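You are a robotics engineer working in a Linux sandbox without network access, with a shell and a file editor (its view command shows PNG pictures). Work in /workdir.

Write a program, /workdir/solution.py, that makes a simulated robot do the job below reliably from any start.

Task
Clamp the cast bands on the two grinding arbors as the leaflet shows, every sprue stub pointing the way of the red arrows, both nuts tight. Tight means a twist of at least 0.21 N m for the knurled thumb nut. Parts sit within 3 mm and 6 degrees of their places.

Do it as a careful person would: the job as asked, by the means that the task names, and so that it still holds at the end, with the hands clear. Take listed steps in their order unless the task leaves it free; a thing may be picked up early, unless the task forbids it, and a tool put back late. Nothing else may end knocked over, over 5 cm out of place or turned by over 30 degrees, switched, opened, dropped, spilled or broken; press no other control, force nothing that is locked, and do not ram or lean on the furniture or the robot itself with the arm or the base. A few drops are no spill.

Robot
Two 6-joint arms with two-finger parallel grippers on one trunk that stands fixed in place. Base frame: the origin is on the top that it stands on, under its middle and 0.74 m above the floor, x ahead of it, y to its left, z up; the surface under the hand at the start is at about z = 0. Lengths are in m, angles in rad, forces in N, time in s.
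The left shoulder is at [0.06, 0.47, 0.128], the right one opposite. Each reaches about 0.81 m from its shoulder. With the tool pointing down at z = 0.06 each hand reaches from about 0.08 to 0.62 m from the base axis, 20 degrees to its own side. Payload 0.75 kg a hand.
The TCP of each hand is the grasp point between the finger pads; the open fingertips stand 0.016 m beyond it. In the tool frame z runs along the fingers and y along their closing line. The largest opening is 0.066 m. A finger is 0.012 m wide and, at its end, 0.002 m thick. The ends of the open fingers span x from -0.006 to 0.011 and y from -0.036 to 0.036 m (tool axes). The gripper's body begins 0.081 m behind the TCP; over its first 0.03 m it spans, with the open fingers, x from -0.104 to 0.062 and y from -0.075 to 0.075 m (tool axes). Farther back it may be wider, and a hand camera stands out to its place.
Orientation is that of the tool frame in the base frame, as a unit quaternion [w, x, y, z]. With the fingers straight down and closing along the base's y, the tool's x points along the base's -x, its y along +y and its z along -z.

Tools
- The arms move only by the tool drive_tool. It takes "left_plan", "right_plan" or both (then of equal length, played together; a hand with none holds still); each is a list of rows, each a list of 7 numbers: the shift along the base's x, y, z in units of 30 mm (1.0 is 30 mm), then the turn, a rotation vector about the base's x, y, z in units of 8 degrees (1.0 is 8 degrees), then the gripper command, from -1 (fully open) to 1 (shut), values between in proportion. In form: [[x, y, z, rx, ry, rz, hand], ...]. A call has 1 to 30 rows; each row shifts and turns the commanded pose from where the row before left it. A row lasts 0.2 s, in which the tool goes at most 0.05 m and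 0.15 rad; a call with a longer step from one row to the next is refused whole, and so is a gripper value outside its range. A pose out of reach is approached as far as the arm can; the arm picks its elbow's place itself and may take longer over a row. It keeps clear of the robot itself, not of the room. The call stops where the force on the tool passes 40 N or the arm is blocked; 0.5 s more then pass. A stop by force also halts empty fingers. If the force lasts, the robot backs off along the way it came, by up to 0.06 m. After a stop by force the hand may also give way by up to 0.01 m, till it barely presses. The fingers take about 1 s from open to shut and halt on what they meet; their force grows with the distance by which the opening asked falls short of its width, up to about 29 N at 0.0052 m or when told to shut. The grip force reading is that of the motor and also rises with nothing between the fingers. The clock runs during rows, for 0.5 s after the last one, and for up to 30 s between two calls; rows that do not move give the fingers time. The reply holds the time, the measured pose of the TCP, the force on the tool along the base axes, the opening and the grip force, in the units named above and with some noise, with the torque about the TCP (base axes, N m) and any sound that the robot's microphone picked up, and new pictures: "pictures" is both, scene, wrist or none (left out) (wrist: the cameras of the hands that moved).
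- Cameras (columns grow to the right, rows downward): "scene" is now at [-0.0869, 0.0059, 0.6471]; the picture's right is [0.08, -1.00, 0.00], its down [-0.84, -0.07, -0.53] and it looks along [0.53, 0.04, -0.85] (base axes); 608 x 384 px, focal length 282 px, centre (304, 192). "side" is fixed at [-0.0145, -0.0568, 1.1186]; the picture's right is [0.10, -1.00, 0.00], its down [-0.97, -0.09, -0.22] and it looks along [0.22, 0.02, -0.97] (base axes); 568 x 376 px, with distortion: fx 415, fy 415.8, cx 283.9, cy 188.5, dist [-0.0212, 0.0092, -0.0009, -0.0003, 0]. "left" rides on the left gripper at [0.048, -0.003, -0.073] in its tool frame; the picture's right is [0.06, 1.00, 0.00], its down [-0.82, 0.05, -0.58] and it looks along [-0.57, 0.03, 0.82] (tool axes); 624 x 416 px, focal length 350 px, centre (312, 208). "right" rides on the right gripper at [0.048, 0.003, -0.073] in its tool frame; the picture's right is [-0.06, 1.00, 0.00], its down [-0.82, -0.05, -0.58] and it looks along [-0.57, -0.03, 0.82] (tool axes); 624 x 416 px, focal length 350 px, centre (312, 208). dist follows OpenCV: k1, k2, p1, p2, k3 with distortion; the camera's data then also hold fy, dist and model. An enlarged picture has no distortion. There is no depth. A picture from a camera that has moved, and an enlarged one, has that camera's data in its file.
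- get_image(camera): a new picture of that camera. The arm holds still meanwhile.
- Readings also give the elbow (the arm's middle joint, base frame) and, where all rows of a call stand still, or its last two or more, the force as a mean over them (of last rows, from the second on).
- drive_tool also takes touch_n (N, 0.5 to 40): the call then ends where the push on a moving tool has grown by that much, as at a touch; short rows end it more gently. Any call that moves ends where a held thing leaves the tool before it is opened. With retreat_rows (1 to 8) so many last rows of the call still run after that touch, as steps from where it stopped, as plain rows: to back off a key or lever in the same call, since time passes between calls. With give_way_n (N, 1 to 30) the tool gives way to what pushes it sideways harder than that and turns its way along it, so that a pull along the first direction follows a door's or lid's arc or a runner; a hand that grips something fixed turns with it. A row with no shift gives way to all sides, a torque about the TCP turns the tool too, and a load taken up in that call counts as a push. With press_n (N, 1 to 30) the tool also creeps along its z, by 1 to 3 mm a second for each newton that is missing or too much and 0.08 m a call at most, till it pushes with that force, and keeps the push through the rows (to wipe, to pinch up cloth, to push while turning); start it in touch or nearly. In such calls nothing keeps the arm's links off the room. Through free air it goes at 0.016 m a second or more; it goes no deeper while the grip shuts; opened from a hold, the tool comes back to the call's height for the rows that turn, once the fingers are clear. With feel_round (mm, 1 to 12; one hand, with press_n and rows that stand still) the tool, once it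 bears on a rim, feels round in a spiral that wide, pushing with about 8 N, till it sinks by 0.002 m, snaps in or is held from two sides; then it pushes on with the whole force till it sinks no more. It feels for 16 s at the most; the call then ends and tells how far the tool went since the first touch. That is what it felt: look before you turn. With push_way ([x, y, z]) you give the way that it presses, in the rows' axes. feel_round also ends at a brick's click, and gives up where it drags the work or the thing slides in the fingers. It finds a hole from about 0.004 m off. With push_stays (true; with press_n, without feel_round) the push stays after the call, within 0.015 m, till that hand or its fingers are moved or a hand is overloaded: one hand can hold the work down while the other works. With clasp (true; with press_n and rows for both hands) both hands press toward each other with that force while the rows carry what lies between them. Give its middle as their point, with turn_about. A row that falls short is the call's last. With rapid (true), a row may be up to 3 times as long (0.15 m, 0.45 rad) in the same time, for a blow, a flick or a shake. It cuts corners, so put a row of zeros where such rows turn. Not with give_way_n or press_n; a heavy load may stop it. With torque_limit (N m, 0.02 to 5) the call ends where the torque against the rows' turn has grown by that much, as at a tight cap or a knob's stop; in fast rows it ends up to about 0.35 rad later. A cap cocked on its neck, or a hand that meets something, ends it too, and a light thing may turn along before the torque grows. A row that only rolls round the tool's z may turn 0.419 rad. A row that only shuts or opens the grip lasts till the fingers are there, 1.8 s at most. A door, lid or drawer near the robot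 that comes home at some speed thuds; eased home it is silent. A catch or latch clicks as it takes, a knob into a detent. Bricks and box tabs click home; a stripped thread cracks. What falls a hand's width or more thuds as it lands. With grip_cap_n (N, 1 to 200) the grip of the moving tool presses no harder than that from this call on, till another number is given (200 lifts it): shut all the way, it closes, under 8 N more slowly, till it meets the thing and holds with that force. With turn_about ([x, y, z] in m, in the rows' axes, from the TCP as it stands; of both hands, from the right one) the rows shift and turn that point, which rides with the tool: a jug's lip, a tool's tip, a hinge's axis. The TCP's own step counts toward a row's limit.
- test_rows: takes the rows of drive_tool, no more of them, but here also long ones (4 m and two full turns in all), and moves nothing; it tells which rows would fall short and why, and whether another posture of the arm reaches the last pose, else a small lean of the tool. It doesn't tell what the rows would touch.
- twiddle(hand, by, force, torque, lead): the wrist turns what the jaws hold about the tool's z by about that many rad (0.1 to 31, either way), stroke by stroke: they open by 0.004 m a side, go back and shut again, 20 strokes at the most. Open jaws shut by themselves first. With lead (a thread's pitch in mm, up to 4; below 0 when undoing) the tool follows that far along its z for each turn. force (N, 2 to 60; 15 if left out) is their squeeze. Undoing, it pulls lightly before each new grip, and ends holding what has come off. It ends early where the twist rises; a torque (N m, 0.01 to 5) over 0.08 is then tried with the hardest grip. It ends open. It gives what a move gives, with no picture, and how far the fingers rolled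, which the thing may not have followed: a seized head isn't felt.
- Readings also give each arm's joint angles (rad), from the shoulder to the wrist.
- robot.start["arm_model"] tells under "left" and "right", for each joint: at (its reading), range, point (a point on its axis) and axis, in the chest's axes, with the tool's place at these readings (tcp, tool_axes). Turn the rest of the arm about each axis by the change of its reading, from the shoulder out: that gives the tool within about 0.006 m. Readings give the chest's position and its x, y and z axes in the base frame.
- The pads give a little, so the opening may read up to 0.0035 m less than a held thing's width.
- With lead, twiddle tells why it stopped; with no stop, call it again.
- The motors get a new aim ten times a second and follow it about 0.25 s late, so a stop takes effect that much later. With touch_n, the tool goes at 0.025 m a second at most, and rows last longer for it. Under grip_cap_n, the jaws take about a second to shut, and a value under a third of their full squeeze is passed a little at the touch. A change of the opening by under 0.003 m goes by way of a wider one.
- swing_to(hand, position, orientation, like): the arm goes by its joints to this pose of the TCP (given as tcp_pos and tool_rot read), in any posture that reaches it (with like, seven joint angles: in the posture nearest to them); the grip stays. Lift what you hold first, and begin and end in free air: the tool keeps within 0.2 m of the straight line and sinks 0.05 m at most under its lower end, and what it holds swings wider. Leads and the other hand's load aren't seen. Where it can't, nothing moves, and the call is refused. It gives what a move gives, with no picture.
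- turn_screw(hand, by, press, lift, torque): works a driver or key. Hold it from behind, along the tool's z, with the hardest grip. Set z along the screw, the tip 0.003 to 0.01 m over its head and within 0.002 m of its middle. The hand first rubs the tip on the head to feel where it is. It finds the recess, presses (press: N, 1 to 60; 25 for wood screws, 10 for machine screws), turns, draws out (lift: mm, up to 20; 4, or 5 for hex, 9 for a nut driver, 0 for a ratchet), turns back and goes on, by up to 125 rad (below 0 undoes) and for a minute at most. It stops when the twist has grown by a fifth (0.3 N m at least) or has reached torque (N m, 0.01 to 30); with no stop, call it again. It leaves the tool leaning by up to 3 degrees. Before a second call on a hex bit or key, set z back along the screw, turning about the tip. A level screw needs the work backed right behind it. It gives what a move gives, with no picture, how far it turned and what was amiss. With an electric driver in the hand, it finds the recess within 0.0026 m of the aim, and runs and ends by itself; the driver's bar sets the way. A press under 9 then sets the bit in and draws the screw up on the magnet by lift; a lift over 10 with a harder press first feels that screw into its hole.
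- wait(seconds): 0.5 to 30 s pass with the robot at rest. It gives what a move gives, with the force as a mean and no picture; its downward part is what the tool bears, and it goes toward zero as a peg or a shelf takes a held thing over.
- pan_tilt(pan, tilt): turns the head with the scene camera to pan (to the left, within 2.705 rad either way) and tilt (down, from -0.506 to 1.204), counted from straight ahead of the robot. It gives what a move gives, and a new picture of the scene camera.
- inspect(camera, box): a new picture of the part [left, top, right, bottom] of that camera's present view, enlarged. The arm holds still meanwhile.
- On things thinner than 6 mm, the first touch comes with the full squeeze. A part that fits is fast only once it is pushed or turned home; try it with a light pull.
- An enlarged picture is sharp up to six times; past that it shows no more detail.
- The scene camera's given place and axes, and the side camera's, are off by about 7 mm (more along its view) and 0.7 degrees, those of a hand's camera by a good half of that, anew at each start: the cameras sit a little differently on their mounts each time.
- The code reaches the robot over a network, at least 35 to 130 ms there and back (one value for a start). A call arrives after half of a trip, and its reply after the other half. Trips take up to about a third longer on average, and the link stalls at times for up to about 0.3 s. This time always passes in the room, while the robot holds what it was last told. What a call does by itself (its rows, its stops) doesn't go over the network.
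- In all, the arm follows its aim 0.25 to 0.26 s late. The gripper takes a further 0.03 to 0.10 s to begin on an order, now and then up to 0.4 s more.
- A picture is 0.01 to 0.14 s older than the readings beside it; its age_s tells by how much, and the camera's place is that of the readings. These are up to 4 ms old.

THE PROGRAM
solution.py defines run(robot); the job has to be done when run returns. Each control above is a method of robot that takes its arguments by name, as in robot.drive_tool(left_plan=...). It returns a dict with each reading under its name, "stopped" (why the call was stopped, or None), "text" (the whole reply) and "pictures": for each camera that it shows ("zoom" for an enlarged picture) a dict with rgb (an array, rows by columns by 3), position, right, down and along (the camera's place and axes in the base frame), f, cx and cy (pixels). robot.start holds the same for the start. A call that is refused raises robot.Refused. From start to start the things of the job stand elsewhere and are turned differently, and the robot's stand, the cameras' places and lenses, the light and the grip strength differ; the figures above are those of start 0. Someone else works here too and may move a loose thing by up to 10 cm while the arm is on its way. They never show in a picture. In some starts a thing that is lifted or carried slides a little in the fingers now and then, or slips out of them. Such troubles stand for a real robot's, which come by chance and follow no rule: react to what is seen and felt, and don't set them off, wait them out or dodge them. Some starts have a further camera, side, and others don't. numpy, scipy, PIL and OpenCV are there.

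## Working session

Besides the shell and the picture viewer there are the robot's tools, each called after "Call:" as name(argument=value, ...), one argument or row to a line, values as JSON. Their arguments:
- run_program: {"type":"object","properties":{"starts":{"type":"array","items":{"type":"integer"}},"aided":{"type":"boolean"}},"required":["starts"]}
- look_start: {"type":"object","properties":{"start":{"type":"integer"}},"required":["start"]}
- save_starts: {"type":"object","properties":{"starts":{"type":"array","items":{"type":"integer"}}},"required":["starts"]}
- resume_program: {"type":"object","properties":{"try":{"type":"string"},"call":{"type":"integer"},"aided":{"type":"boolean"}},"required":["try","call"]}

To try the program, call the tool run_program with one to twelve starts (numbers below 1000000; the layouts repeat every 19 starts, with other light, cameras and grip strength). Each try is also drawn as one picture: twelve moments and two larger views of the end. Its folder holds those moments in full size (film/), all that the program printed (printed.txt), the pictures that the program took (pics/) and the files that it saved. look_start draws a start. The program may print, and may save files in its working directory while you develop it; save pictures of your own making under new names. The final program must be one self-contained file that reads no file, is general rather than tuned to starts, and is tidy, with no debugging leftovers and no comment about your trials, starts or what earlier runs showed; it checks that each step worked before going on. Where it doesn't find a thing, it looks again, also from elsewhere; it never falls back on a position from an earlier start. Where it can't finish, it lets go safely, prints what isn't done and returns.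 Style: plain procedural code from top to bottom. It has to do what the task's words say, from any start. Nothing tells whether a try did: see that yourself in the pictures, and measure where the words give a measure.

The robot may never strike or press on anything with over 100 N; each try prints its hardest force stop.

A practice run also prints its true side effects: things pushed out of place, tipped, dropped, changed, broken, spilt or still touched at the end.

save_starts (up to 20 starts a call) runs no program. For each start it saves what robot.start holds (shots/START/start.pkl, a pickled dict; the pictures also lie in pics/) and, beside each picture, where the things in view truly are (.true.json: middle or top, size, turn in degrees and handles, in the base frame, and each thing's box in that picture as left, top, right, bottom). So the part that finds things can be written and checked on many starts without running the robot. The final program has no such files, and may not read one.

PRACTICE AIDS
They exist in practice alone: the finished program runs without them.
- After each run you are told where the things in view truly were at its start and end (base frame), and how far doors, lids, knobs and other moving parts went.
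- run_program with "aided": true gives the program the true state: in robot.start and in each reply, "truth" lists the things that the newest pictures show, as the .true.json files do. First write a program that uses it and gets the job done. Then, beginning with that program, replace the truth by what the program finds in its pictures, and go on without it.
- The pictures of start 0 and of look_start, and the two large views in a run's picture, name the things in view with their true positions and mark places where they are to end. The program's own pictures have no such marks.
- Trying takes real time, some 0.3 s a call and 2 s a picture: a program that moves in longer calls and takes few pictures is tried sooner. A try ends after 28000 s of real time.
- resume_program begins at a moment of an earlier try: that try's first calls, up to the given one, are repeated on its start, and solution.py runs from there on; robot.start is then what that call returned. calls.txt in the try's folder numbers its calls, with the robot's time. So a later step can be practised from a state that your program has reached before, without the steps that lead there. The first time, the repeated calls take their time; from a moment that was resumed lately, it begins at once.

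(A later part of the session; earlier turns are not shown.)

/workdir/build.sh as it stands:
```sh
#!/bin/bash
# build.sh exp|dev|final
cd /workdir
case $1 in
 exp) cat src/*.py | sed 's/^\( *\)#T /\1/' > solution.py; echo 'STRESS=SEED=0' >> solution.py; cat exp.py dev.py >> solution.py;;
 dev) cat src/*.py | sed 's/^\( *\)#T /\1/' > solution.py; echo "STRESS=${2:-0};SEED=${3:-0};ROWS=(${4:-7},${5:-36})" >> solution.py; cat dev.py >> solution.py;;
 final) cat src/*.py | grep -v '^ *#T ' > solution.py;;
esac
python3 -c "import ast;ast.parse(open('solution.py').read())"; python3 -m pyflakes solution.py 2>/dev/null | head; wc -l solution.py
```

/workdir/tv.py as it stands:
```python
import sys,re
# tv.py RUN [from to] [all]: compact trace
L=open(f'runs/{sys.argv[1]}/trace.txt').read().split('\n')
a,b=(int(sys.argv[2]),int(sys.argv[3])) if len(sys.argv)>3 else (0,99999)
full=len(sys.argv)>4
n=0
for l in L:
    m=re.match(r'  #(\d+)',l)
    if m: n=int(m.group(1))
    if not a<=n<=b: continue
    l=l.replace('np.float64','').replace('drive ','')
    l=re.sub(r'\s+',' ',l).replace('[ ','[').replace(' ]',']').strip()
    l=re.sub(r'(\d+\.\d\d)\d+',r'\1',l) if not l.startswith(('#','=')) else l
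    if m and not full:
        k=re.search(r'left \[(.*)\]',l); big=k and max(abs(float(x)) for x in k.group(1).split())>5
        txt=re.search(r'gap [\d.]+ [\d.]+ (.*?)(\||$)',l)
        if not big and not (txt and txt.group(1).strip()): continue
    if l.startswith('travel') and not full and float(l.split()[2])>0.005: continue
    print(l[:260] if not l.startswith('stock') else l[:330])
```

```bash
cd /workdir && python3 tv.py 022_start28 | tail -70 | cut -c1-220
```

```text
upright large collar [358.51 53.63 21.11] score 0.04 sup 0.07
fallen [361.30 46.54 25.09] tilt 87.01 -30.74 foot 11.54 score 0.20 sup 0.18
RESYNC [1.62 -11.18 24.95 -1.72 -10.30 -1.89]
upright large collar [362.19 57.37 21.71] score 0.07 sup 0.10
fallen [362.63 56.08 19.35] tilt 81.87 -5.62 foot 5.32 score 0.28 sup 0.25
stock bar(286,0)0.74 large(-54,-460)0.27 nut(226,44)0.71 nut(252,120)0.67
stock bar(286,0)0.74 large(-75,-459)0.28 nut(226,42)0.72 nut(251,119)0.69
stock bar(286,0)0.74 large(330,1)0.29 nut(225,43)0.76 nut(253,119)0.71
===== large collar left [0.3309 0.0015 0.021] attempt 14
upright large collar [324.29 -24.38 21.60] score 0.02 sup 0.08
fallen [357.41 0.70 25.22] tilt 89.47 -34.61 foot 11.95 score 0.19 sup 0.18
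upright large collar [353.86 -6.08 19.59] score 0.10 sup 0.09
fallen [356.96 -5.04 23.53] tilt 85.35 -111.10 foot 9.81 score 0.23 sup 0.19
stock bar(286,0)0.74 large(128,19)0.27 nut(226,42)0.73 nut(252,119)0.68
stock bar(286,0)0.74 large(128,19)0.27 nut(226,42)0.71 nut(251,120)0.68
stock bar(286,0)0.74 large(103,-76)0.27 nut(225,41)0.76 nut(252,119)0.73
===== large collar right [0.103 -0.077 0.021] attempt 15
upright large collar [125.77 -65.06 21.18] score 0.13 sup 0.09
fallen [131.00 -69.57 12.30] tilt 84.59 90.17 foot -1.5 score 0.17 sup 0.46
upright large collar [128.21 -66.76 20.88] score 0.05 sup 0.09
fallen [122.33 -57.75 31.40] tilt 80.97 0.26 foot 17.30 score 0.16 sup 0.45
stock bar(286,0)0.74 large(-71,-460)0.27 nut(226,42)0.72 nut(251,120)0.69
stock bar(286,0)0.74 large(-72,-459)0.27 nut(226,42)0.72 nut(252,119)0.68
#1054 1583.8 l F [7.7, -7.7, 1.4] T 0.12 gap 0.0347 0.0 | to [360. 200. 118. -160. 0.] left [-1. 0.9 5.2 -0.1 0.3]
stock bar(286,0)0.74 large(327,-34)0.32 nut(226,41)0.76 nut(252,119)0.69
===== large collar right [0.3279 -0.0345 0.021] attempt 16
upright large collar [343.95 -45.89 21.01] score 0.05 sup 0.14
fallen [352.48 -40.53 16.45] tilt 88.53 -33.36 foot 3.07 score 0.15 sup 0.23
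travel 1 0.00
RESYNC [1.36 -13.04 22.62 0.54 -9.86 5.55]
upright large collar [355.98 -35.32 19.43] score 0.10 sup 0.13
fallen [354.94 -30.53 18.88] tilt 78.80 163.77 foot 4.62 score 0.21 sup 0.25
stock bar(286,0)0.74 large(-79,-459)0.28 nut(226,42)0.72 nut(251,119)0.70
stock bar(286,0)0.74 large(-76,-460)0.27 nut(226,42)0.74 nut(251,119)0.67
stock bar(286,0)0.74 large(341,125)0.33 nut(225,41)0.76 nut(251,120)0.73
===== large collar left [0.3419 0.1255 0.021] attempt 17
upright large collar [366.06 131.56 21.87] score 0.05 sup 0.08
fallen [367.10 124.83 24.88] tilt 88.88 167.49 foot 11.53 score 0.25 sup 0.32
upright large collar [360.76 131.34 21.39] score 0.14 sup 0.10
fallen [367.66 123.30 25.86] tilt 70.47 -16.70 foot 11.16 score 0.35 sup 0.43
stock bar(286,0)0.74 large(128,19)0.27 nut(226,42)0.72 nut(251,120)0.69
stock bar(286,0)0.74 large(128,19)0.27 nut(226,42)0.73 nut(251,119)0.68
stock bar(286,0)0.74 large(337,83)0.34 nut(225,43)0.76 nut(252,119)0.73
===== large collar left [0.3379 0.0835 0.021] attempt 18
upright large collar [317.42 65.18 21.17] score 0.02 sup 0.04
fallen [363.73 81.38 17.75] tilt 73.21 -150.44 foot 3.15 score 0.27 sup 0.14
upright large collar [363.29 78.41 21.20] score 0.19 sup 0.17
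fallen [360.28 93.32 43.25] tilt 78.25 26.16 foot 28.92 score 0.36 sup 0.41
stock bar(286,0)0.74 large(-78,-459)0.27 nut(226,42)0.72 nut(252,119)0.69
stock bar(286,0)0.74 large(128,19)0.27 nut(226,42)0.73 nut(252,119)0.68
stock bar(286,0)0.74 large(339,111)0.34 nut(226,41)0.75 nut(252,119)0.73
===== large collar left [0.3399 0.1115 0.021] attempt 19
upright large collar [361.89 94.38 21.59] score 0.08 sup 0.08
fallen [366.39 111.62 15.66] tilt 70.68 -152.92 foot 0.98 score 0.20 sup 0.17
upright large collar [360.13 129.13 21.66] score 0.11 sup 0.13
fallen [363.32 95.21 29.07] tilt 82.83 23.11 foot 15.11 score 0.34 sup 0.41
stock bar(286,0)0.73 large(128,19)0.27 nut(226,42)0.72 nut(252,119)0.69
Traceback (most recent call last):
File "solution.py", line 1796, in run
assemble(robot, shop)
~~~~~~~~^^^^^^^^^^^^^
File "solution.py", line 1787, in assemble
fit_one(robot, shop, kind, shop["plate"] @ level(arbor + [0, 0, z], np.pi / 2 if kind == "bar" else np.pi))
~~~~~~~^^^^^^^^^^^^^^^^^^^^^^^^^^^^^^^^^^^^^^^^^^^^^^^^^^^^^^^^^^^^^^^^^^^^^^^^^^^^^^^^^^^^^^^^^^^^^^^^^^^^
File "solution.py", line 1776, in fit_one
raise RuntimeError(f"the {kind} could not be put on")
RuntimeError: the large collar could not be put on

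cpu 291.66
```

```bash
cd /workdir && python3 tv.py 022_start35 | tail -30 | cut -c1-260; cat dev.py; cat tv.py
```

```text
upright black spacer [204.14 42.60 21.89] score 0.08 sup 0.10
fallen [212.69 45.48 9.31] tilt 77.15 -0.49 foot -1.5 score 0.16 sup 0.53
upright black spacer [182.14 31.06 20.92] score 0.13 sup 0.11
fallen [180.86 25.45 23.96] tilt 76.63 70.93 foot 13.14 score 0.23 sup 0.48
stock bar(294,60)0.74 blue (61,-85)0.67 large(205,-309)0.79 nut(253,-93)0.76 nut(253,292)0.72 rose (195,-255)0.67 small(109,237)0.83 yello(126,-209)0.35
stock bar(294,60)0.74 blue (61,-85)0.66 large(205,-309)0.79 nut(253,-92)0.75 nut(253,292)0.70 rose (195,-255)0.66 small(109,237)0.83 yello(126,-209)0.34
stock bar(294,60)0.74 black(102,-356)0.23 blue (61,-85)0.66 large(205,-309)0.79 nut(253,-92)0.79 nut(253,290)0.78 rose (195,-255)0.66 small(109,237)0.83 yello(129,-211)0.41
===== black spacer right [0.102 -0.356 0.021] attempt 14
upright black spacer [101.95 -373.53 20.93] score 0.18 sup 0.10
fallen [101.64 -364.87 13.69] tilt 83.79 89.98 foot 2.98 score 0.27 sup 0.35
upright black spacer [108.67 -374.88 20.85] score 0.17 sup 0.07
fallen [120.09 -375.94 27.19] tilt 86.24 44.96 foot 16.57 score 0.38 sup 0.42
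stock bar(294,60)0.74 blue (61,-85)0.66 large(205,-309)0.78 nut(252,-93)0.76 nut(254,293)0.72 rose (196,-255)0.66 small(109,237)0.83 yello(126,-209)0.35
stock bar(294,60)0.74 blue (61,-85)0.67 large(205,-309)0.79 nut(253,-92)0.76 nut(254,293)0.71 rose (195,-255)0.67 small(109,237)0.83 yello(126,-209)0.35
stock bar(294,60)0.74 blue (61,-85)0.67 large(205,-309)0.79 nut(252,-92)0.79 nut(252,292)0.77 rose (195,-255)0.67 small(109,237)0.83 yello(128,-211)0.40
Traceback (most recent call last):
File "solution.py", line 1796, in run
assemble(robot, shop)
~~~~~~~~^^^^^^^^^^^^^
File "solution.py", line 1787, in assemble
fit_one(robot, shop, kind, shop["plate"] @ level(arbor + [0, 0, z], np.pi / 2 if kind == "bar" else np.pi))
~~~~~~~^^^^^^^^^^^^^^^^^^^^^^^^^^^^^^^^^^^^^^^^^^^^^^^^^^^^^^^^^^^^^^^^^^^^^^^^^^^^^^^^^^^^^^^^^^^^^^^^^^^^
File "solution.py", line 1750, in fit_one
pose = next_part(robot, shop, kind)
File "solution.py", line 1744, in next_part
raise RuntimeError(f"no {kind} was found")
RuntimeError: no black spacer was found

cpu 438.31


# ---- development wrapper
import pickle, traceback, time as _time
np.set_printoptions(precision=4, suppress=True, linewidth=200)
LOG=[];TR=[]
NOW=['',0]
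def tr(*a):
    if a and isinstance(a[0],str) and a[0]=='=====': NOW[:]=a[1],a[-1]
    TR.append(' '.join(str(np.round(x,4)) if isinstance(x,(float,np.floating,np.ndarray)) else str(x) for x in a))
def keep(tag,**k):
    LOG.append((tag,pack(k)))
def pack(x):
    if isinstance(x,dict): return {k:pack(v) for k,v in x.items()}
    if isinstance(x,list): return [pack(v) for v in x]
    if isinstance(x,np.ndarray) and x.ndim==2 and x.shape[1]==3 and len(x)>1000: return x.astype(np.float32)
    if isinstance(x,np.ndarray) and x.ndim>1 and min(x.shape[:2])>300:
        if x.ndim==2: return ('IMG',cv2.imencode('.png',x.astype(np.uint8))[1].tobytes())
        return ('IMG',cv2.imencode('.jpg',np.clip(x+0.5*(x.dtype!=np.uint8),0,255).astype(np.uint8),[1,93,cv2.IMWRITE_JPEG_SAMPLING_FACTOR,cv2.IMWRITE_JPEG_SAMPLING_FACTOR_444])[1].tobytes())
    return x
class Rec:
    def __init__(s,r): s.r=r; s.start=r.start; s.Refused=r.Refused; s.n=0; s.last={}; s.count=None; s.armed=False; s.rng=np.random.default_rng(int(r.start['left_tcp_pos'][0]*1e4)+SEED)
    def drive(s,k):
        h='left' if 'left_plan' in k else 'right';plan=k[h+'_plan']
        if plan[0][6]<1: s.count=None;s.armed=False
        elif not s.armed and sum(r[2] for r in plan)>0.3 and s.last.get(h+'_finger_gap',0)>0.017:
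            s.armed=True;p=STRESS*(0.4 if NOW[1]>0 else 2 if NOW[0] in('nut','bar','small collar','large collar') else 1)
            s.count=int(s.rng.integers(*ROWS)) if s.rng.random()<p else None
        if s.count is None or s.count>len(plan):
            if s.count is not None: s.count-=len(plan)
            return s.r.drive_tool(**k)
        r=s.r.drive_tool(**{h+'_plan':plan[:s.count]});s.rest=len(plan)-s.count;s.count=None
        g=1-2*(r[h+'_finger_gap']+0.01)/OPEN
        s.r.drive_tool(**{h+'_plan':[[0]*6+[g]]*3});r=s.r.drive_tool(**{h+'_plan':[[0]*6+[1]]*3})
        tr('DROPPED',NOW[0],np.round(np.array(r[h+'_tcp_pos'])*1000));print('drop',NOW[0],np.round(np.array(r[h+'_tcp_pos'])*1000))
        return dict(r,stopped='test drop')
    def __getattr__(s,name):
        def f(**k):
            try: r=s.drive(k) if name=='drive_tool' and STRESS else getattr(s.r,name)(**k)
            except s.Refused as e: tr('REFUSED',name,e); raise
            s.n+=1; s.last=r
            if 'time_s' in r and name!='get_image':
                h=k.get('hand') or ('left' if 'left_plan' in k else 'right')
                extra=[l for l in r['text'].split('\n') if not l.startswith(('left','right','chest','head','time','stop'))]
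                tr('  #%d %.1f'%(s.n,r['time_s']),name[:5],h[0],'F',r[h+'_contact_force'],'T',r[h+'_ft_torque'][2],'gap',r[h+'_finger_gap'],r[h+'_grip_force'],r['stopped'] or '',*extra)
            return r
        return f
_glide=glide
def glide(robot,arm,goal,*a,**k):
    l=_glide(robot,arm,goal,*a,**k); TR[-1 if TR[-1].startswith('  #') else -2]+=' | to %s left %s'%(np.round(goal*[1000,1000,1000,57.3,57.3],1),np.round(l*[1000,1000,1000,57.3,57.3],1)); return l
_send=send
def send(robot,arm,steps,**o):
    aim=arm['aim'];r=_send(robot,arm,steps,**o)
    if r['stopped']=='test drop':
        arm['aim']=joints_for(arm,nudged(chain(arm,aim)[0],-np.sum(steps[len(steps)-robot.rest:]+[np.zeros(6)],0)),aim,np.zeros(16))
    return r
_run=run
def run(robot):
    t=_time.process_time()
    try: _run(Rec(robot))
    except Exception: s=traceback.format_exc(); tr(s); print(s[-600:])
    tr('cpu',_time.process_time()-t)
    pickle.dump(LOG,open('log.pkl','wb')); open('trace.txt','w').write('\n'.join(TR)+'\n')
import sys,re
# tv.py RUN [from to] [all]: compact trace
L=open(f'runs/{sys.argv[1]}/trace.txt').read().split('\n')
a,b=(int(sys.argv[2]),int(sys.argv[3])) if len(sys.argv)>3 else (0,99999)
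full=len(sys.argv)>4
n=0
for l in L:
    m=re.match(r'  #(\d+)',l)
    if m: n=int(m.group(1))
    if not a<=n<=b: continue
    l=l.replace('np.float64','').replace('drive ','')
    l=re.sub(r'\s+',' ',l).replace('[ ','[').replace(' ]',']').strip()
    l=re.sub(r'(\d+\.\d\d)\d+',r'\1',l) if not l.startswith(('#','=')) else l
    if m and not full:
        k=re.search(r'left \[(.*)\]',l); big=k and max(abs(float(x)) for x in k.group(1).split())>5
        txt=re.search(r'gap [\d.]+ [\d.]+ (.*?)(\||$)',l)
        if not big and not (txt and txt.group(1).strip()): continue
    if l.startswith('travel') and not full and float(l.split()[2])>0.005: continue
    print(l[:260] if not l.startswith('stock') else l[:330])
```

```bash
cd /workdir && cp -r src src_v4 && ./build.sh dev 0 0
```

```text
1866 solution.py
```

Call:
run_program(
  starts=[41,43,44,45,47,48,49,51],
)

```text
start 41: the program ran to its end; ended at 988 s after 674 calls; force stops 0; side effects: none; picture: runs/023_start41/film.png
truly, at the start (base frame, m): cast rose gold band middle [0.097, 0.247, 0.024], turned -83.0 degrees; blue spacer middle [0.067, 0.203, 0.024], turned 124.0 degrees; cast rose gold band middle [0.038, 0.159, 0.024], turned 71.0 degrees; small clamp collar middle [0.147, 0.217, 0.028], turned -58.0 degrees; cast yellow gold band middle [0.119, 0.17, 0.024], turned -5.0 degrees; black spacer middle [0.088, 0.124, 0.024], turned 148.0 degrees; cast yellow gold band middle [0.244, -0.146, 0.024], turned 60.0 degrees; black spacer middle [0.224, -0.2, 0.024], turned 7.0 degrees; cast yellow gold band middle [0.203, -0.253, 0.024], turned -146.0 degrees; blue spacer middle [0.299, -0.169, 0.024], turned -69.0 degrees; cast rose gold band middle [0.279, -0.223, 0.024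], turned -122.0 degrees; large clamp collar middle [0.261, -0.272, 0.028], turned 85.0 degrees; orange bridge bar middle [0.316, 0.01, 0.018], turned -103.0 degrees; knurled thumb nut middle [0.284, 0.175, 0.008], turned 136.0 degrees; knurled thumb nut middle [0.087, -0.256, 0.008], turned 70.0 degrees; wooden rest middle [0.316, 0.01, 0.007], turned -103.0 degrees
truly, at the end (base frame, m): cast rose gold band middle [0.216, 0.057, 0.042], turned -180.0 degrees; blue spacer middle [0.218, -0.027, 0.048], turned 124.0 degrees; cast rose gold band middle [0.216, 0.057, 0.054], turned 180.0 degrees; small clamp collar middle [0.218, 0.057, 0.064], turned -58.0 degrees; cast yellow gold band middle [0.216, -0.027, 0.029], turned -180.0 degrees; black spacer middle [0.218, 0.057, 0.048], turned 147.0 degrees; cast yellow gold band middle [0.216, -0.027, 0.054], turned -180.0 degrees; black spacer middle [0.218, 0.057, 0.035], turned 37.0 degrees; cast yellow gold band middle [0.216, -0.027, 0.041], turned -178.0 degrees; blue spacer middle [0.218, -0.027, 0.035], turned -79.0 degrees; cast rose gold band middle [0.216, 0.057, 0.029], turned 180.0 degrees; large clamp collar middle [0.219, -0.027, 0.064], turned 85.0 degrees; orange bridge bar middle [0.218, 0.015, 0.075], turned -89.0 degrees; knurled thumb nut middle [0.218, -0.027, 0.087], turned 93.0 degrees; knurled thumb nut middle [0.218, 0.057, 0.087], turned 104.0 degrees; right ring board middle [0.252, -0.211, 0.012], turned -110.0 degrees
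nut tightened to 0.47 N m
nut tightened to 0.33 N m

start 43: the program ran to its end; ended at 938 s after 617 calls; force stops 0; side effects: none; picture: runs/023_start43/film.png
truly, at the start (base frame, m): cast rose gold band middle [0.313, 0.223, 0.024], turned -42.0 degrees; blue spacer middle [0.319, 0.17, 0.024], turned 165.0 degrees; cast rose gold band middle [0.325, 0.117, 0.024], turned 112.0 degrees; small clamp collar middle [0.371, 0.232, 0.028], turned -17.0 degrees; cast yellow gold band middle [0.38, 0.179, 0.024], turned 36.0 degrees; black spacer middle [0.385, 0.123, 0.024], turned -171.0 degrees; cast yellow gold band middle [0.147, -0.131, 0.024], turned 69.0 degrees; black spacer middle [0.136, -0.187, 0.024], turned 16.0 degrees; cast yellow gold band middle [0.125, -0.242, 0.024], turned -137.0 degrees; blue spacer middle [0.206, -0.144, 0.024], turned -60.0 degrees; cast rose gold band middle [0.195, -0.2, 0.024], turned -113.0 degrees; large clamp collar middle [0.185, -0.252, 0.028], turned 94.0 degrees; orange bridge bar middle [0.358, -0.118, 0.018], turned -75.0 degrees; knurled thumb nut middle [0.083, 0.136, 0.008], turned -142.0 degrees; knurled thumb nut middle [0.151, -0.013, 0.008], turned -176.0 degrees; left ring board middle [0.348, 0.174, 0.012], turned -82.0 degrees
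truly, at the end (base frame, m): cast rose gold band middle [0.266, 0.007, 0.029], turned 179.0 degrees; blue spacer middle [0.268, -0.077, 0.048], turned 166.0 degrees; cast rose gold band middle [0.266, 0.007, 0.041], turned 180.0 degrees; small clamp collar middle [0.268, 0.007, 0.064], turned -18.0 degrees; cast yellow gold band middle [0.266, -0.077, 0.029], turned -180.0 degrees; black spacer middle [0.268, 0.007, 0.035], turned -172.0 degrees; cast yellow gold band middle [0.266, -0.077, 0.054], turned -180.0 degrees; black spacer middle [0.268, 0.007, 0.048], turned 5.0 degrees; cast yellow gold band middle [0.266, -0.077, 0.041], turned -179.0 degrees; blue spacer middle [0.268, -0.077, 0.035], turned -68.0 degrees; cast rose gold band middle [0.266, 0.007, 0.054], turned 179.0 degrees; large clamp collar middle [0.268, -0.077, 0.064], turned 96.0 degrees; orange bridge bar middle [0.268, -0.034, 0.075], turned -90.0 degrees; knurled thumb nut middle [0.268, 0.007, 0.087], turned -178.0 degrees; knurled thumb nut middle [0.268, -0.077, 0.087], turned 171.0 degrees; left ring board middle [0.347, 0.174, 0.012], turned -82.0 degrees
nut tightened to 0.31 N m
nut tightened to 0.32 N m

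start 44: the program ran to its end; ended at 994 s after 664 calls; force stops 0; side effects: none; picture: runs/023_start44/film.png
truly, at the start (base frame, m): cast rose gold band middle [0.24, 0.285, 0.024], turned -48.0 degrees; blue spacer middle [0.241, 0.231, 0.024], turned 159.0 degrees; cast rose gold band middle [0.242, 0.178, 0.024], turned 106.0 degrees; small clamp collar middle [0.299, 0.288, 0.028], turned -23.0 degrees; cast yellow gold band middle [0.302, 0.234, 0.024], turned 30.0 degrees; black spacer middle [0.302, 0.178, 0.024], turned -177.0 degrees; cast yellow gold band middle [0.133, -0.111, 0.024], turned 101.0 degrees; black spacer middle [0.153, -0.164, 0.024], turned 48.0 degrees; cast yellow gold band middle [0.171, -0.218, 0.024], turned -105.0 degrees; blue spacer middle [0.189, -0.091, 0.024], turned -28.0 degrees; cast rose gold band middle [0.209, -0.145, 0.024], turned -81.0 degrees; large clamp collar middle [0.228, -0.194, 0.028], turned 126.0 degrees; orange bridge bar middle [0.368, -0.082, 0.018], turned -88.0 degrees; knurled thumb nut middle [0.172, 0.272, 0.008], turned 141.0 degrees; knurled thumb nut middle [0.322, -0.206, 0.008], turned -105.0 degrees; wooden rest middle [0.368, -0.082, 0.007], turned -88.0 degrees
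truly, at the end (base frame, m): cast rose gold band middle [0.266, 0.057, 0.029], turned -179.0 degrees; blue spacer middle [0.268, -0.027, 0.035], turned 147.0 degrees; cast rose gold band middle [0.266, 0.057, 0.042], turned 178.0 degrees; small clamp collar middle [0.268, 0.057, 0.064], turned -24.0 degrees; cast yellow gold band middle [0.266, -0.027, 0.029], turned -178.0 degrees; black spacer middle [0.268, 0.057, 0.035], turned -178.0 degrees; cast yellow gold band middle [0.266, -0.027, 0.041], turned 180.0 degrees; black spacer middle [0.268, 0.057, 0.048], turned 44.0 degrees; cast yellow gold band middle [0.266, -0.027, 0.054], turned -179.0 degrees; blue spacer middle [0.268, -0.027, 0.048], turned 1.0 degrees; cast rose gold band middle [0.266, 0.057, 0.054], turned -178.0 degrees; large clamp collar middle [0.268, -0.027, 0.064], turned 126.0 degrees; orange bridge bar middle [0.269, 0.015, 0.075], turned -90.0 degrees; knurled thumb nut middle [0.268, -0.027, 0.087], turned 153.0 degrees; knurled thumb nut middle [0.268, 0.057, 0.087], turned -147.0 degrees; left ring board middle [0.27, 0.233, 0.012], turned -88.0 degrees
nut tightened to 0.32 N m
nut tightened to 0.31 N m

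start 45: the program ran to its end; ended at 920 s after 595 calls; force stops 0; side effects: none; picture: runs/023_start45/film.png
truly, at the start (base frame, m): cast rose gold band middle [0.156, 0.189, 0.024], turned -60.0 degrees; blue spacer middle [0.145, 0.137, 0.024], turned 147.0 degrees; cast rose gold band middle [0.135, 0.085, 0.024], turned 94.0 degrees; small clamp collar middle [0.213, 0.18, 0.028], turned -35.0 degrees; cast yellow gold band middle [0.206, 0.127, 0.024], turned 18.0 degrees; black spacer middle [0.194, 0.072, 0.024], turned 171.0 degrees; cast yellow gold band middle [0.28, -0.25, 0.024], turned 111.0 degrees; black spacer middle [0.308, -0.299, 0.024], turned 58.0 degrees; cast yellow gold band middle [0.336, -0.349, 0.024], turned -95.0 degrees; blue spacer middle [0.332, -0.221, 0.024], turned -18.0 degrees; cast rose gold band middle [0.361, -0.271, 0.024], turned -71.0 degrees; large clamp collar middle [0.388, -0.316, 0.028], turned 136.0 degrees; orange bridge bar middle [0.396, -0.054, 0.018], turned -96.0 degrees; knurled thumb nut middle [0.322, -0.036, 0.008], turned -157.0 degrees; knurled thumb nut middle [0.368, 0.08, 0.008], turned -127.0 degrees; right ring board middle [0.334, -0.284, 0.012], turned -59.0 degrees
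truly, at the end (base frame, m): cast rose gold band middle [0.266, 0.007, 0.042], turned 180.0 degrees; blue spacer middle [0.268, -0.077, 0.048], turned 159.0 degrees; cast rose gold band middle [0.266, 0.007, 0.054], turned -180.0 degrees; small clamp collar middle [0.268, 0.007, 0.064], turned -34.0 degrees; cast yellow gold band middle [0.266, -0.077, 0.041], turned -180.0 degrees; black spacer middle [0.268, 0.007, 0.048], turned 173.0 degrees; cast yellow gold band middle [0.266, -0.077, 0.054], turned -179.0 degrees; black spacer middle [0.268, 0.007, 0.035], turned 70.0 degrees; cast yellow gold band middle [0.266, -0.077, 0.029], turned 180.0 degrees; blue spacer middle [0.268, -0.077, 0.035], turned -19.0 degrees; cast rose gold band middle [0.266, 0.007, 0.029], turned -180.0 degrees; large clamp collar middle [0.268, -0.077, 0.064], turned 136.0 degrees; orange bridge bar middle [0.269, -0.035, 0.075], turned -90.0 degrees; knurled thumb nut middle [0.268, 0.007, 0.087], turned 103.0 degrees; knurled thumb nut middle [0.268, -0.077, 0.087], turned 36.0 degrees; right ring board middle [0.333, -0.284, 0.012], turned -60.0 degrees
nut tightened to 0.36 N m
nut tightened to 0.38 N m

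start 47: the program ran to its end; ended at 773 s after 513 calls; force stops 0; side effects: none; picture: runs/023_start47/film.png
truly, at the start (base frame, m): cast rose gold band middle [0.115, 0.273, 0.024], turned -74.0 degrees; blue spacer middle [0.091, 0.225, 0.024], turned 133.0 degrees; cast rose gold band middle [0.069, 0.177, 0.024], turned 80.0 degrees; small clamp collar middle [0.169, 0.25, 0.028], turned -49.0 degrees; cast yellow gold band middle [0.148, 0.2, 0.024], turned 4.0 degrees; black spacer middle [0.124, 0.15, 0.024], turned 157.0 degrees; cast yellow gold band middle [0.164, -0.129, 0.024], turned 42.0 degrees; black spacer middle [0.129, -0.174, 0.024], turned -11.0 degrees; cast yellow gold band middle [0.093, -0.219, 0.024], turned -164.0 degrees; blue spacer middle [0.21, -0.167, 0.024], turned -87.0 degrees; cast rose gold band middle [0.174, -0.212, 0.024], turned -140.0 degrees; large clamp collar middle [0.143, -0.255, 0.028], turned 67.0 degrees; orange bridge bar middle [0.29, 0.005, 0.018], turned -90.0 degrees; knurled thumb nut middle [0.252, 0.124, 0.008], turned -137.0 degrees; knurled thumb nut middle [0.228, 0.048, 0.008], turned 170.0 degrees; wooden rest middle [0.29, 0.005, 0.007], turned -90.0 degrees
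truly, at the end (base frame, m): cast rose gold band middle [0.166, 0.057, 0.029], turned 179.0 degrees; blue spacer middle [0.168, -0.027, 0.048], turned 123.0 degrees; cast rose gold band middle [0.166, 0.057, 0.054], turned -179.0 degrees; small clamp collar middle [0.168, 0.057, 0.064], turned -48.0 degrees; cast yellow gold band middle [0.166, -0.027, 0.029], turned -179.0 degrees; black spacer middle [0.168, 0.057, 0.048], turned 151.0 degrees; cast yellow gold band middle [0.166, -0.027, 0.054], turned -180.0 degrees; black spacer middle [0.168, 0.057, 0.035], turned -11.0 degrees; cast yellow gold band middle [0.166, -0.027, 0.041], turned -180.0 degrees; blue spacer middle [0.168, -0.027, 0.035], turned -65.0 degrees; cast rose gold band middle [0.166, 0.057, 0.042], turned 180.0 degrees; large clamp collar middle [0.168, -0.027, 0.064], turned 73.0 degrees; orange bridge bar middle [0.168, 0.014, 0.075], turned -90.0 degrees; knurled thumb nut middle [0.168, -0.027, 0.087], turned -171.0 degrees; knurled thumb nut middle [0.168, 0.057, 0.087], turned -171.0 degrees; right ring board middle [0.152, -0.193, 0.012], turned -128.0 degrees
nut tightened to 0.34 N m
nut tightened to 0.34 N m

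start 48: the program ran to its end; ended at 974 s after 661 calls; force stops 0; side effects: none; picture: runs/023_start48/film.png
truly, at the start (base frame, m): cast rose gold band middle [0.221, 0.253, 0.024], turned -33.0 degrees; blue spacer middle [0.235, 0.202, 0.024], turned 174.0 degrees; cast rose gold band middle [0.25, 0.151, 0.024], turned 121.0 degrees; small clamp collar middle [0.276, 0.272, 0.028], turned -8.0 degrees; cast yellow gold band middle [0.294, 0.22, 0.024], turned 45.0 degrees; black spacer middle [0.308, 0.166, 0.024], turned -162.0 degrees; cast yellow gold band middle [0.18, -0.097, 0.024], turned 69.0 degrees; black spacer middle [0.169, -0.153, 0.024], turned 16.0 degrees; cast yellow gold band middle [0.157, -0.209, 0.024], turned -137.0 degrees; blue spacer middle [0.238, -0.11, 0.024], turned -60.0 degrees; cast rose gold band middle [0.227, -0.166, 0.024], turned -113.0 degrees; large clamp collar middle [0.218, -0.219, 0.028], turned 94.0 degrees; orange bridge bar middle [0.334, -0.045, 0.018], turned -99.0 degrees; knurled thumb nut middle [0.142, 0.234, 0.008], turned -106.0 degrees; knurled thumb nut middle [0.348, -0.169, 0.008], turned 172.0 degrees; wooden rest middle [0.334, -0.045, 0.007], turned -99.0 degrees
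truly, at the end (base frame, m): cast rose gold band middle [0.266, 0.057, 0.042], turned 179.0 degrees; blue spacer middle [0.268, -0.027, 0.035], turned -167.0 degrees; cast rose gold band middle [0.266, 0.057, 0.029], turned 180.0 degrees; small clamp collar middle [0.268, 0.057, 0.064], turned -7.0 degrees; cast yellow gold band middle [0.266, -0.027, 0.029], turned -180.0 degrees; black spacer middle [0.268, 0.057, 0.035], turned -163.0 degrees; cast yellow gold band middle [0.266, -0.027, 0.054], turned -180.0 degrees; black spacer middle [0.268, 0.057, 0.048], turned -14.0 degrees; cast yellow gold band middle [0.266, -0.027, 0.041], turned -179.0 degrees; blue spacer middle [0.268, -0.027, 0.048], turned -35.0 degrees; cast rose gold band middle [0.266, 0.057, 0.054], turned -180.0 degrees; large clamp collar middle [0.268, -0.027, 0.064], turned 95.0 degrees; orange bridge bar middle [0.268, 0.014, 0.075], turned -89.0 degrees; knurled thumb nut middle [0.268, -0.027, 0.087], turned -120.0 degrees; knurled thumb nut middle [0.268, 0.057, 0.087], turned 45.0 degrees; left ring board middle [0.262, 0.211, 0.012], turned -73.0 degrees
nut tightened to 0.46 N m
nut tightened to 0.31 N m

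start 49: the program ran to its end; ended at 885 s after 572 calls; force stops 0; side effects: none; picture: runs/023_start49/film.png
truly, at the start (base frame, m): cast rose gold band middle [0.214, 0.186, 0.024], turned -87.0 degrees; blue spacer middle [0.181, 0.144, 0.024], turned 120.0 degrees; cast rose gold band middle [0.149, 0.102, 0.024], turned 67.0 degrees; small clamp collar middle [0.262, 0.152, 0.028], turned -62.0 degrees; cast yellow gold band middle [0.231, 0.108, 0.024], turned -9.0 degrees; black spacer middle [0.196, 0.064, 0.024], turned 144.0 degrees; cast yellow gold band middle [0.286, -0.187, 0.024], turned 97.0 degrees; black spacer middle [0.303, -0.242, 0.024], turned 44.0 degrees; cast yellow gold band middle [0.319, -0.296, 0.024], turned -109.0 degrees; blue spacer middle [0.344, -0.171, 0.024], turned -32.0 degrees; cast rose gold band middle [0.361, -0.226, 0.024], turned -85.0 degrees; large clamp collar middle [0.377, -0.276, 0.028], turned 122.0 degrees; orange bridge bar middle [0.423, 0.033, 0.018], turned -95.0 degrees; knurled thumb nut middle [0.145, -0.012, 0.008], turned -115.0 degrees; knurled thumb nut middle [0.15, -0.163, 0.008], turned 61.0 degrees; right ring board middle [0.332, -0.233, 0.012], turned -73.0 degrees
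truly, at the end (base frame, m): cast rose gold band middle [0.266, 0.007, 0.029], turned -180.0 degrees; blue spacer middle [0.268, -0.077, 0.035], turned 119.0 degrees; cast rose gold band middle [0.266, 0.007, 0.053], turned -179.0 degrees; small clamp collar middle [0.268, 0.007, 0.063], turned -63.0 degrees; cast yellow gold band middle [0.266, -0.077, 0.029], turned -180.0 degrees; black spacer middle [0.268, 0.007, 0.035], turned 145.0 degrees; cast yellow gold band middle [0.266, -0.077, 0.053], turned -180.0 degrees; black spacer middle [0.268, 0.007, 0.047], turned 65.0 degrees; cast yellow gold band middle [0.266, -0.077, 0.041], turned -180.0 degrees; blue spacer middle [0.268, -0.077, 0.047], turned -34.0 degrees; cast rose gold band middle [0.266, 0.007, 0.041], turned -180.0 degrees; large clamp collar middle [0.268, -0.077, 0.064], turned 122.0 degrees; orange bridge bar middle [0.267, -0.035, 0.074], turned -90.0 degrees; knurled thumb nut middle [0.268, -0.077, 0.086], turned 149.0 degrees; knurled thumb nut middle [0.268, 0.007, 0.086], turned 127.0 degrees; right ring board middle [0.331, -0.233, 0.012], turned -73.0 degrees
nut tightened to 0.31 N m
nut tightened to 0.33 N m

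start 51: the program ran to its end; ended at 886 s after 579 calls; force stops 0; side effects: none; picture: runs/023_start51/film.png
truly, at the start (base frame, m): cast rose gold band middle [0.255, 0.195, 0.024], turned -45.0 degrees; blue spacer middle [0.258, 0.142, 0.024], turned 162.0 degrees; cast rose gold band middle [0.262, 0.089, 0.024], turned 109.0 degrees; small clamp collar middle [0.313, 0.202, 0.028], turned -20.0 degrees; cast yellow gold band middle [0.319, 0.148, 0.024], turned 33.0 degrees; black spacer middle [0.323, 0.092, 0.024], turned -174.0 degrees; cast yellow gold band middle [0.173, -0.246, 0.024], turned 104.0 degrees; black spacer middle [0.197, -0.298, 0.024], turned 51.0 degrees; cast yellow gold band middle [0.219, -0.35, 0.024], turned -102.0 degrees; blue spacer middle [0.229, -0.223, 0.024], turned -25.0 degrees; cast rose gold band middle [0.252, -0.276, 0.024], turned -78.0 degrees; large clamp collar middle [0.274, -0.324, 0.028], turned 129.0 degrees; orange bridge bar middle [0.363, -0.081, 0.018], turned -101.0 degrees; knurled thumb nut middle [0.422, -0.183, 0.008], turned -73.0 degrees; knurled thumb nut middle [0.37, -0.302, 0.008], turned -144.0 degrees; left ring board middle [0.288, 0.144, 0.012], turned -85.0 degrees
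truly, at the end (base frame, m): cast rose gold band middle [0.266, 0.007, 0.029], turned -180.0 degrees; blue spacer middle [0.268, -0.077, 0.035], turned 161.0 degrees; cast rose gold band middle [0.266, 0.007, 0.041], turned 179.0 degrees; small clamp collar middle [0.268, 0.007, 0.064], turned -20.0 degrees; cast yellow gold band middle [0.266, -0.077, 0.029], turned -180.0 degrees; black spacer middle [0.268, 0.007, 0.048], turned 179.0 degrees; cast yellow gold band middle [0.266, -0.077, 0.054], turned 180.0 degrees; black spacer middle [0.268, 0.007, 0.035], turned 81.0 degrees; cast yellow gold band middle [0.266, -0.077, 0.041], turned -180.0 degrees; blue spacer middle [0.268, -0.077, 0.048], turned -4.0 degrees; cast rose gold band middle [0.266, 0.007, 0.054], turned -179.0 degrees; large clamp collar middle [0.268, -0.077, 0.064], turned 130.0 degrees; orange bridge bar middle [0.267, -0.035, 0.075], turned -90.0 degrees; knurled thumb nut middle [0.268, -0.077, 0.087], turned 16.0 degrees; knurled thumb nut middle [0.268, 0.007, 0.087], turned -29.0 degrees; right ring board middle [0.222, -0.287, 0.012], turned -66.0 degrees
nut tightened to 0.28 N m
nut tightened to 0.32 N m
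```

View /workdir/runs/023_start41/film.png

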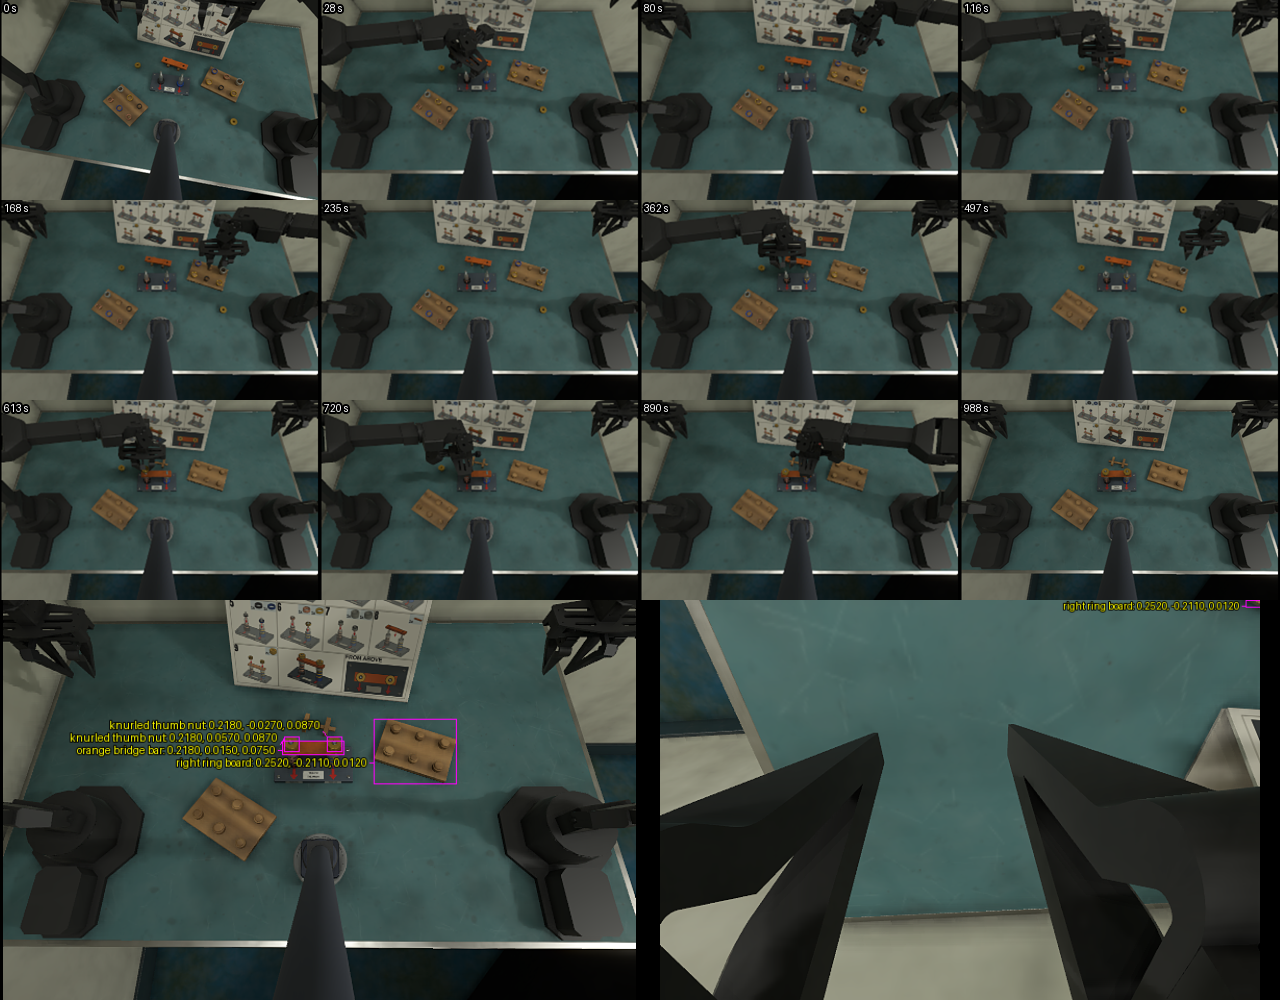

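```bash
cd /workdir; for s in 41 43 44 45 47 48 49 51; do echo "== $s"; python3 tv.py 023_start$s | grep -E "attempt [1-9]|JAM|LOST|CONE|SHOVE|righting|wring|cpu|REFUSED|stopped|force|RESYNC" | cut -c1-170 | head -24; done
```

```text
== 41
===== rose band left [0.1204 -0.0481 0.] attempt 1
===== black spacer left [0.1207 -0.0483 0.] attempt 1
RESYNC [-0.43 0.56 -21.88 1.20 8.93 0.]
===== nut left [0.119 -0.0482 0.] attempt 1
#490 726.8 l F [1.9, -3.3, 2.0] T -0.23 gap 0.0258 30.7 stopped in row 24 (left hand): the torque grew by the amount asked; the commanded pose is now the measured one
wring 0.14 [0. 0.47]
RESYNC [-2.96 16.85 -22.28 -0.04 12.11 -5.36]
JAM
JAM
JAM
JAM
===== nut right [0.117 -0.0457 0.] attempt 1
#622 937.1 r F [-0.8, 1.8, 1.5] T -0.24 gap 0.0269 30.6 stopped in row 30 (right hand): the torque grew by the amount asked; the commanded pose is now the measured one
wring 0.13 [0. 0.12 0.11 0.05 0.08 -0.03]
wring 0.1 [0. 0.23 0.22 0.25 0.28 0.27 0.27 0.23 0.25 0.28 0.27 0.31 0.23]
wring 0.11 [0. 0.3 0.29 0.3 0.33]
cpu 37.26
== 43
RESYNC [2.85 15.36 -25.41 -1.64 15.28 2.11]
===== yellow band right [0.1682 0.0648 0.] attempt 1
RESYNC [0.72 13.53 -20.29 -4.88 13.07 3.59]
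JAM
RESYNC [2.78 -18.23 22.74 -3.91 -11.00 0.]
JAM
===== blue spacer right [0.168 0.0639 0.] attempt 1
#501 748.3 l F [0.1, 2.9, 1.1] T -0.3 gap 0.0257 33.3 stopped in row 12 (left hand): the torque grew by the amount asked; the commanded pose is now the measured one
RESYNC [0. 4.97 -20.53 0. 8.00 -6.03]
wring 0.13 [0. 0.2 0.17 0.05]
wring 0.11 [0. 0.31]
#590 910.3 r F [-2.7, -4.2, 0.1] T -0.26 gap 0.0271 33.2 stopped in row 28 (right hand): the torque grew by the amount asked; the commanded pose is now the measured one
wring 0.13 [0. 0.25 0.21 0.17 0.11]
wring 0.1 [0. 0.12 0.19 0.24 0.32]
cpu 33.03
== 44
===== black spacer left [0.245 0.074 0.021] attempt 1
===== black spacer right [0.135 -0.161 0.021] attempt 2
===== black spacer left [0.1535 0.0557 0.] attempt 3
===== black spacer left [0.088 0.075 0.021] attempt 4
===== rose band left [0.1532 0.0557 0.] attempt 1
===== nut left [0.1521 0.0555 0.] attempt 1
#555 819.0 l F [1.0, -2.1, 1.4] T -0.27 gap 0.026 23.1 stopped in row 28 (left hand): the torque grew by the amount asked; the commanded pose is now the measured one
wring 0.12 [0. 0.32]
RESYNC [-4.75 22.24 -18.03 -1.60 0.59 -8.39]
JAM
#645 972.1 l F [-3.4, 9.6, -0.7] T -0.28 gap 0.026 23.0 stopped in row 20 (left hand): the torque grew by the amount asked; the commanded pose is now the measured one
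wring 0.07 [0. 0.26 0.28 0.24 0.27 0.26 0.26 0.27 0.31]
cpu 84.54
== 45
===== yellow band right [0.1525 -0.0324 0.] attempt 1
===== blue spacer right [0.1531 -0.0318 0.] attempt 1
#456 694.2 r F [0.6, 1.8, 2.0] T -0.25 gap 0.0258 32.8 stopped in row 28 (right hand): the torque grew by the amount asked; the commanded pose is now the measured one
wring 0.12 [0. 0.36]
===== nut right [0.1531 -0.0306 0.] attempt 1
#554 877.2 r F [-0.7, -2.0, 0.1] T -0.3 gap 0.0257 33.3 stopped in row 12 (right hand): the torque grew by the amount asked; the commanded pose is now the measured one
wring 0.12 [0. 0.15 0.2 0.13 0.21 0.19 0.22 0.22 0.28 0.25 0.25 0.27 0.28]
wring 0.15 [0. 0.22 0.19 0.2 0.26 0.22 0.22 0.3 0.28 0.38]
cpu 35.72
== 47
#414 607.1 l F [1.0, -5.6, 3.7] T -0.37 gap 0.0271 32.6 stopped in row 28 (left hand): the torque grew by the amount asked; the commanded pose is now the measured one
wring 0.12 [0. -0.06 0.07 -0.02 0.08 0.1 0.17 0.27 0.23 0.3 0.34]
#497 751.9 l F [-0.9, 2.8, -0.9] T -0.31 gap 0.0256 33.1 stopped in row 24 (left hand): the torque grew by the amount asked; the commanded pose is now the measured one
wring 0.11 [0. 0.26 0.3 0.3 0.34]
cpu 31.80
== 48
===== black spacer left [0.1687 0.0157 0.] attempt 1
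JAM
JAM
JAM
===== blue spacer right [0.1689 0.0163 0.] attempt 1
===== rose band left [0.1689 0.0158 0.] attempt 1
===== nut left [0.1683 0.0157 0.] attempt 1
#542 800.2 l F [1.4, -1.4, 0.4] T -0.28 gap 0.0261 33.1 stopped in row 4 (left hand): the torque grew by the amount asked; the commanded pose is now the measured one
wring 0.11 [0. 0.46]
JAM
#614 928.8 l F [-1.1, 4.2, -0.4] T -0.29 gap 0.0271 32.8 stopped in row 10 (left hand): the torque grew by the amount asked; the commanded pose is now the measured one
wring 0.12 [0. 0.14 0.03]
wring 0.11 [0. 0.09 0.15 0.22 0.23 0.21 0.21 0.24 0.24 0.26 0.23 0.29 0.28]
wring 0.09 [0. 0.26 0.26 0.28 0.31]
cpu 44.22
== 49
===== yellow band right [0.1057 -0.0726 0.] attempt 1
RESYNC [-4.09 16.94 -20.33 3.82 11.96 -5.01]
RESYNC [-0.08 -14.53 28.77 0.82 -17.46 -1.96]
===== blue spacer right [0.1052 -0.0718 0.] attempt 1
RESYNC [3.83 11.74 -21.29 0.35 13.36 7.06]
RESYNC [-0.73 -6.49 28.10 0. -22.58 -1.11]
#458 692.5 r F [-1.0, -1.9, -0.2] T -0.17 gap 0.0257 31.1 stopped in row 29 (right hand): the torque grew by the amount asked; the commanded pose is now the measured one
wring 0.12 [0. 0.19 0.18 0.21 0.24 0.23 0.25 0.23 0.25 0.26 0.26 0.26 0.25]
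wring 0.14 [0. 0.21 0.23 0.3 0.31]
#560 866.5 r F [-3.4, -3.3, -2.5] T -0.35 gap 0.0259 30.9 stopped in row 11 (right hand): the torque grew by the amount asked; the commanded pose is now the measured one
wring 0.13 [0. 0.33]
cpu 32.51
== 51
===== yellow band right [0.1607 -0.0305 0.] attempt 1
RESYNC [1.89 20.90 -19.43 0.41 9.06 0.82]
RESYNC [0.95 -25.41 15.15 2.54 -4.98 0.]
===== blue spacer right [0.1609 -0.0311 0.] attempt 1
#456 677.5 r F [-1.9, -1.5, 0.0] T -0.15 gap 0.0261 23.8 stopped in row 21 (right hand): the torque grew by the amount asked; the commanded pose is now the measured one
wring 0.14 [0. 0.27 0.21 0.21 0.2 0.17 0.07]
wring 0.15 [0. 0.08 0.05 0.02 0.11 0.14 0.14 0.19 0.21 0.26 0.27 0.28 0.24]
#563 863.2 r F [-2.0, -4.4, 0.3] T -0.33 gap 0.0261 23.9 stopped in row 10 (right hand): the torque grew by the amount asked; the commanded pose is now the measured one
wring 0.12 [0. 0.32]
cpu 33.46
```

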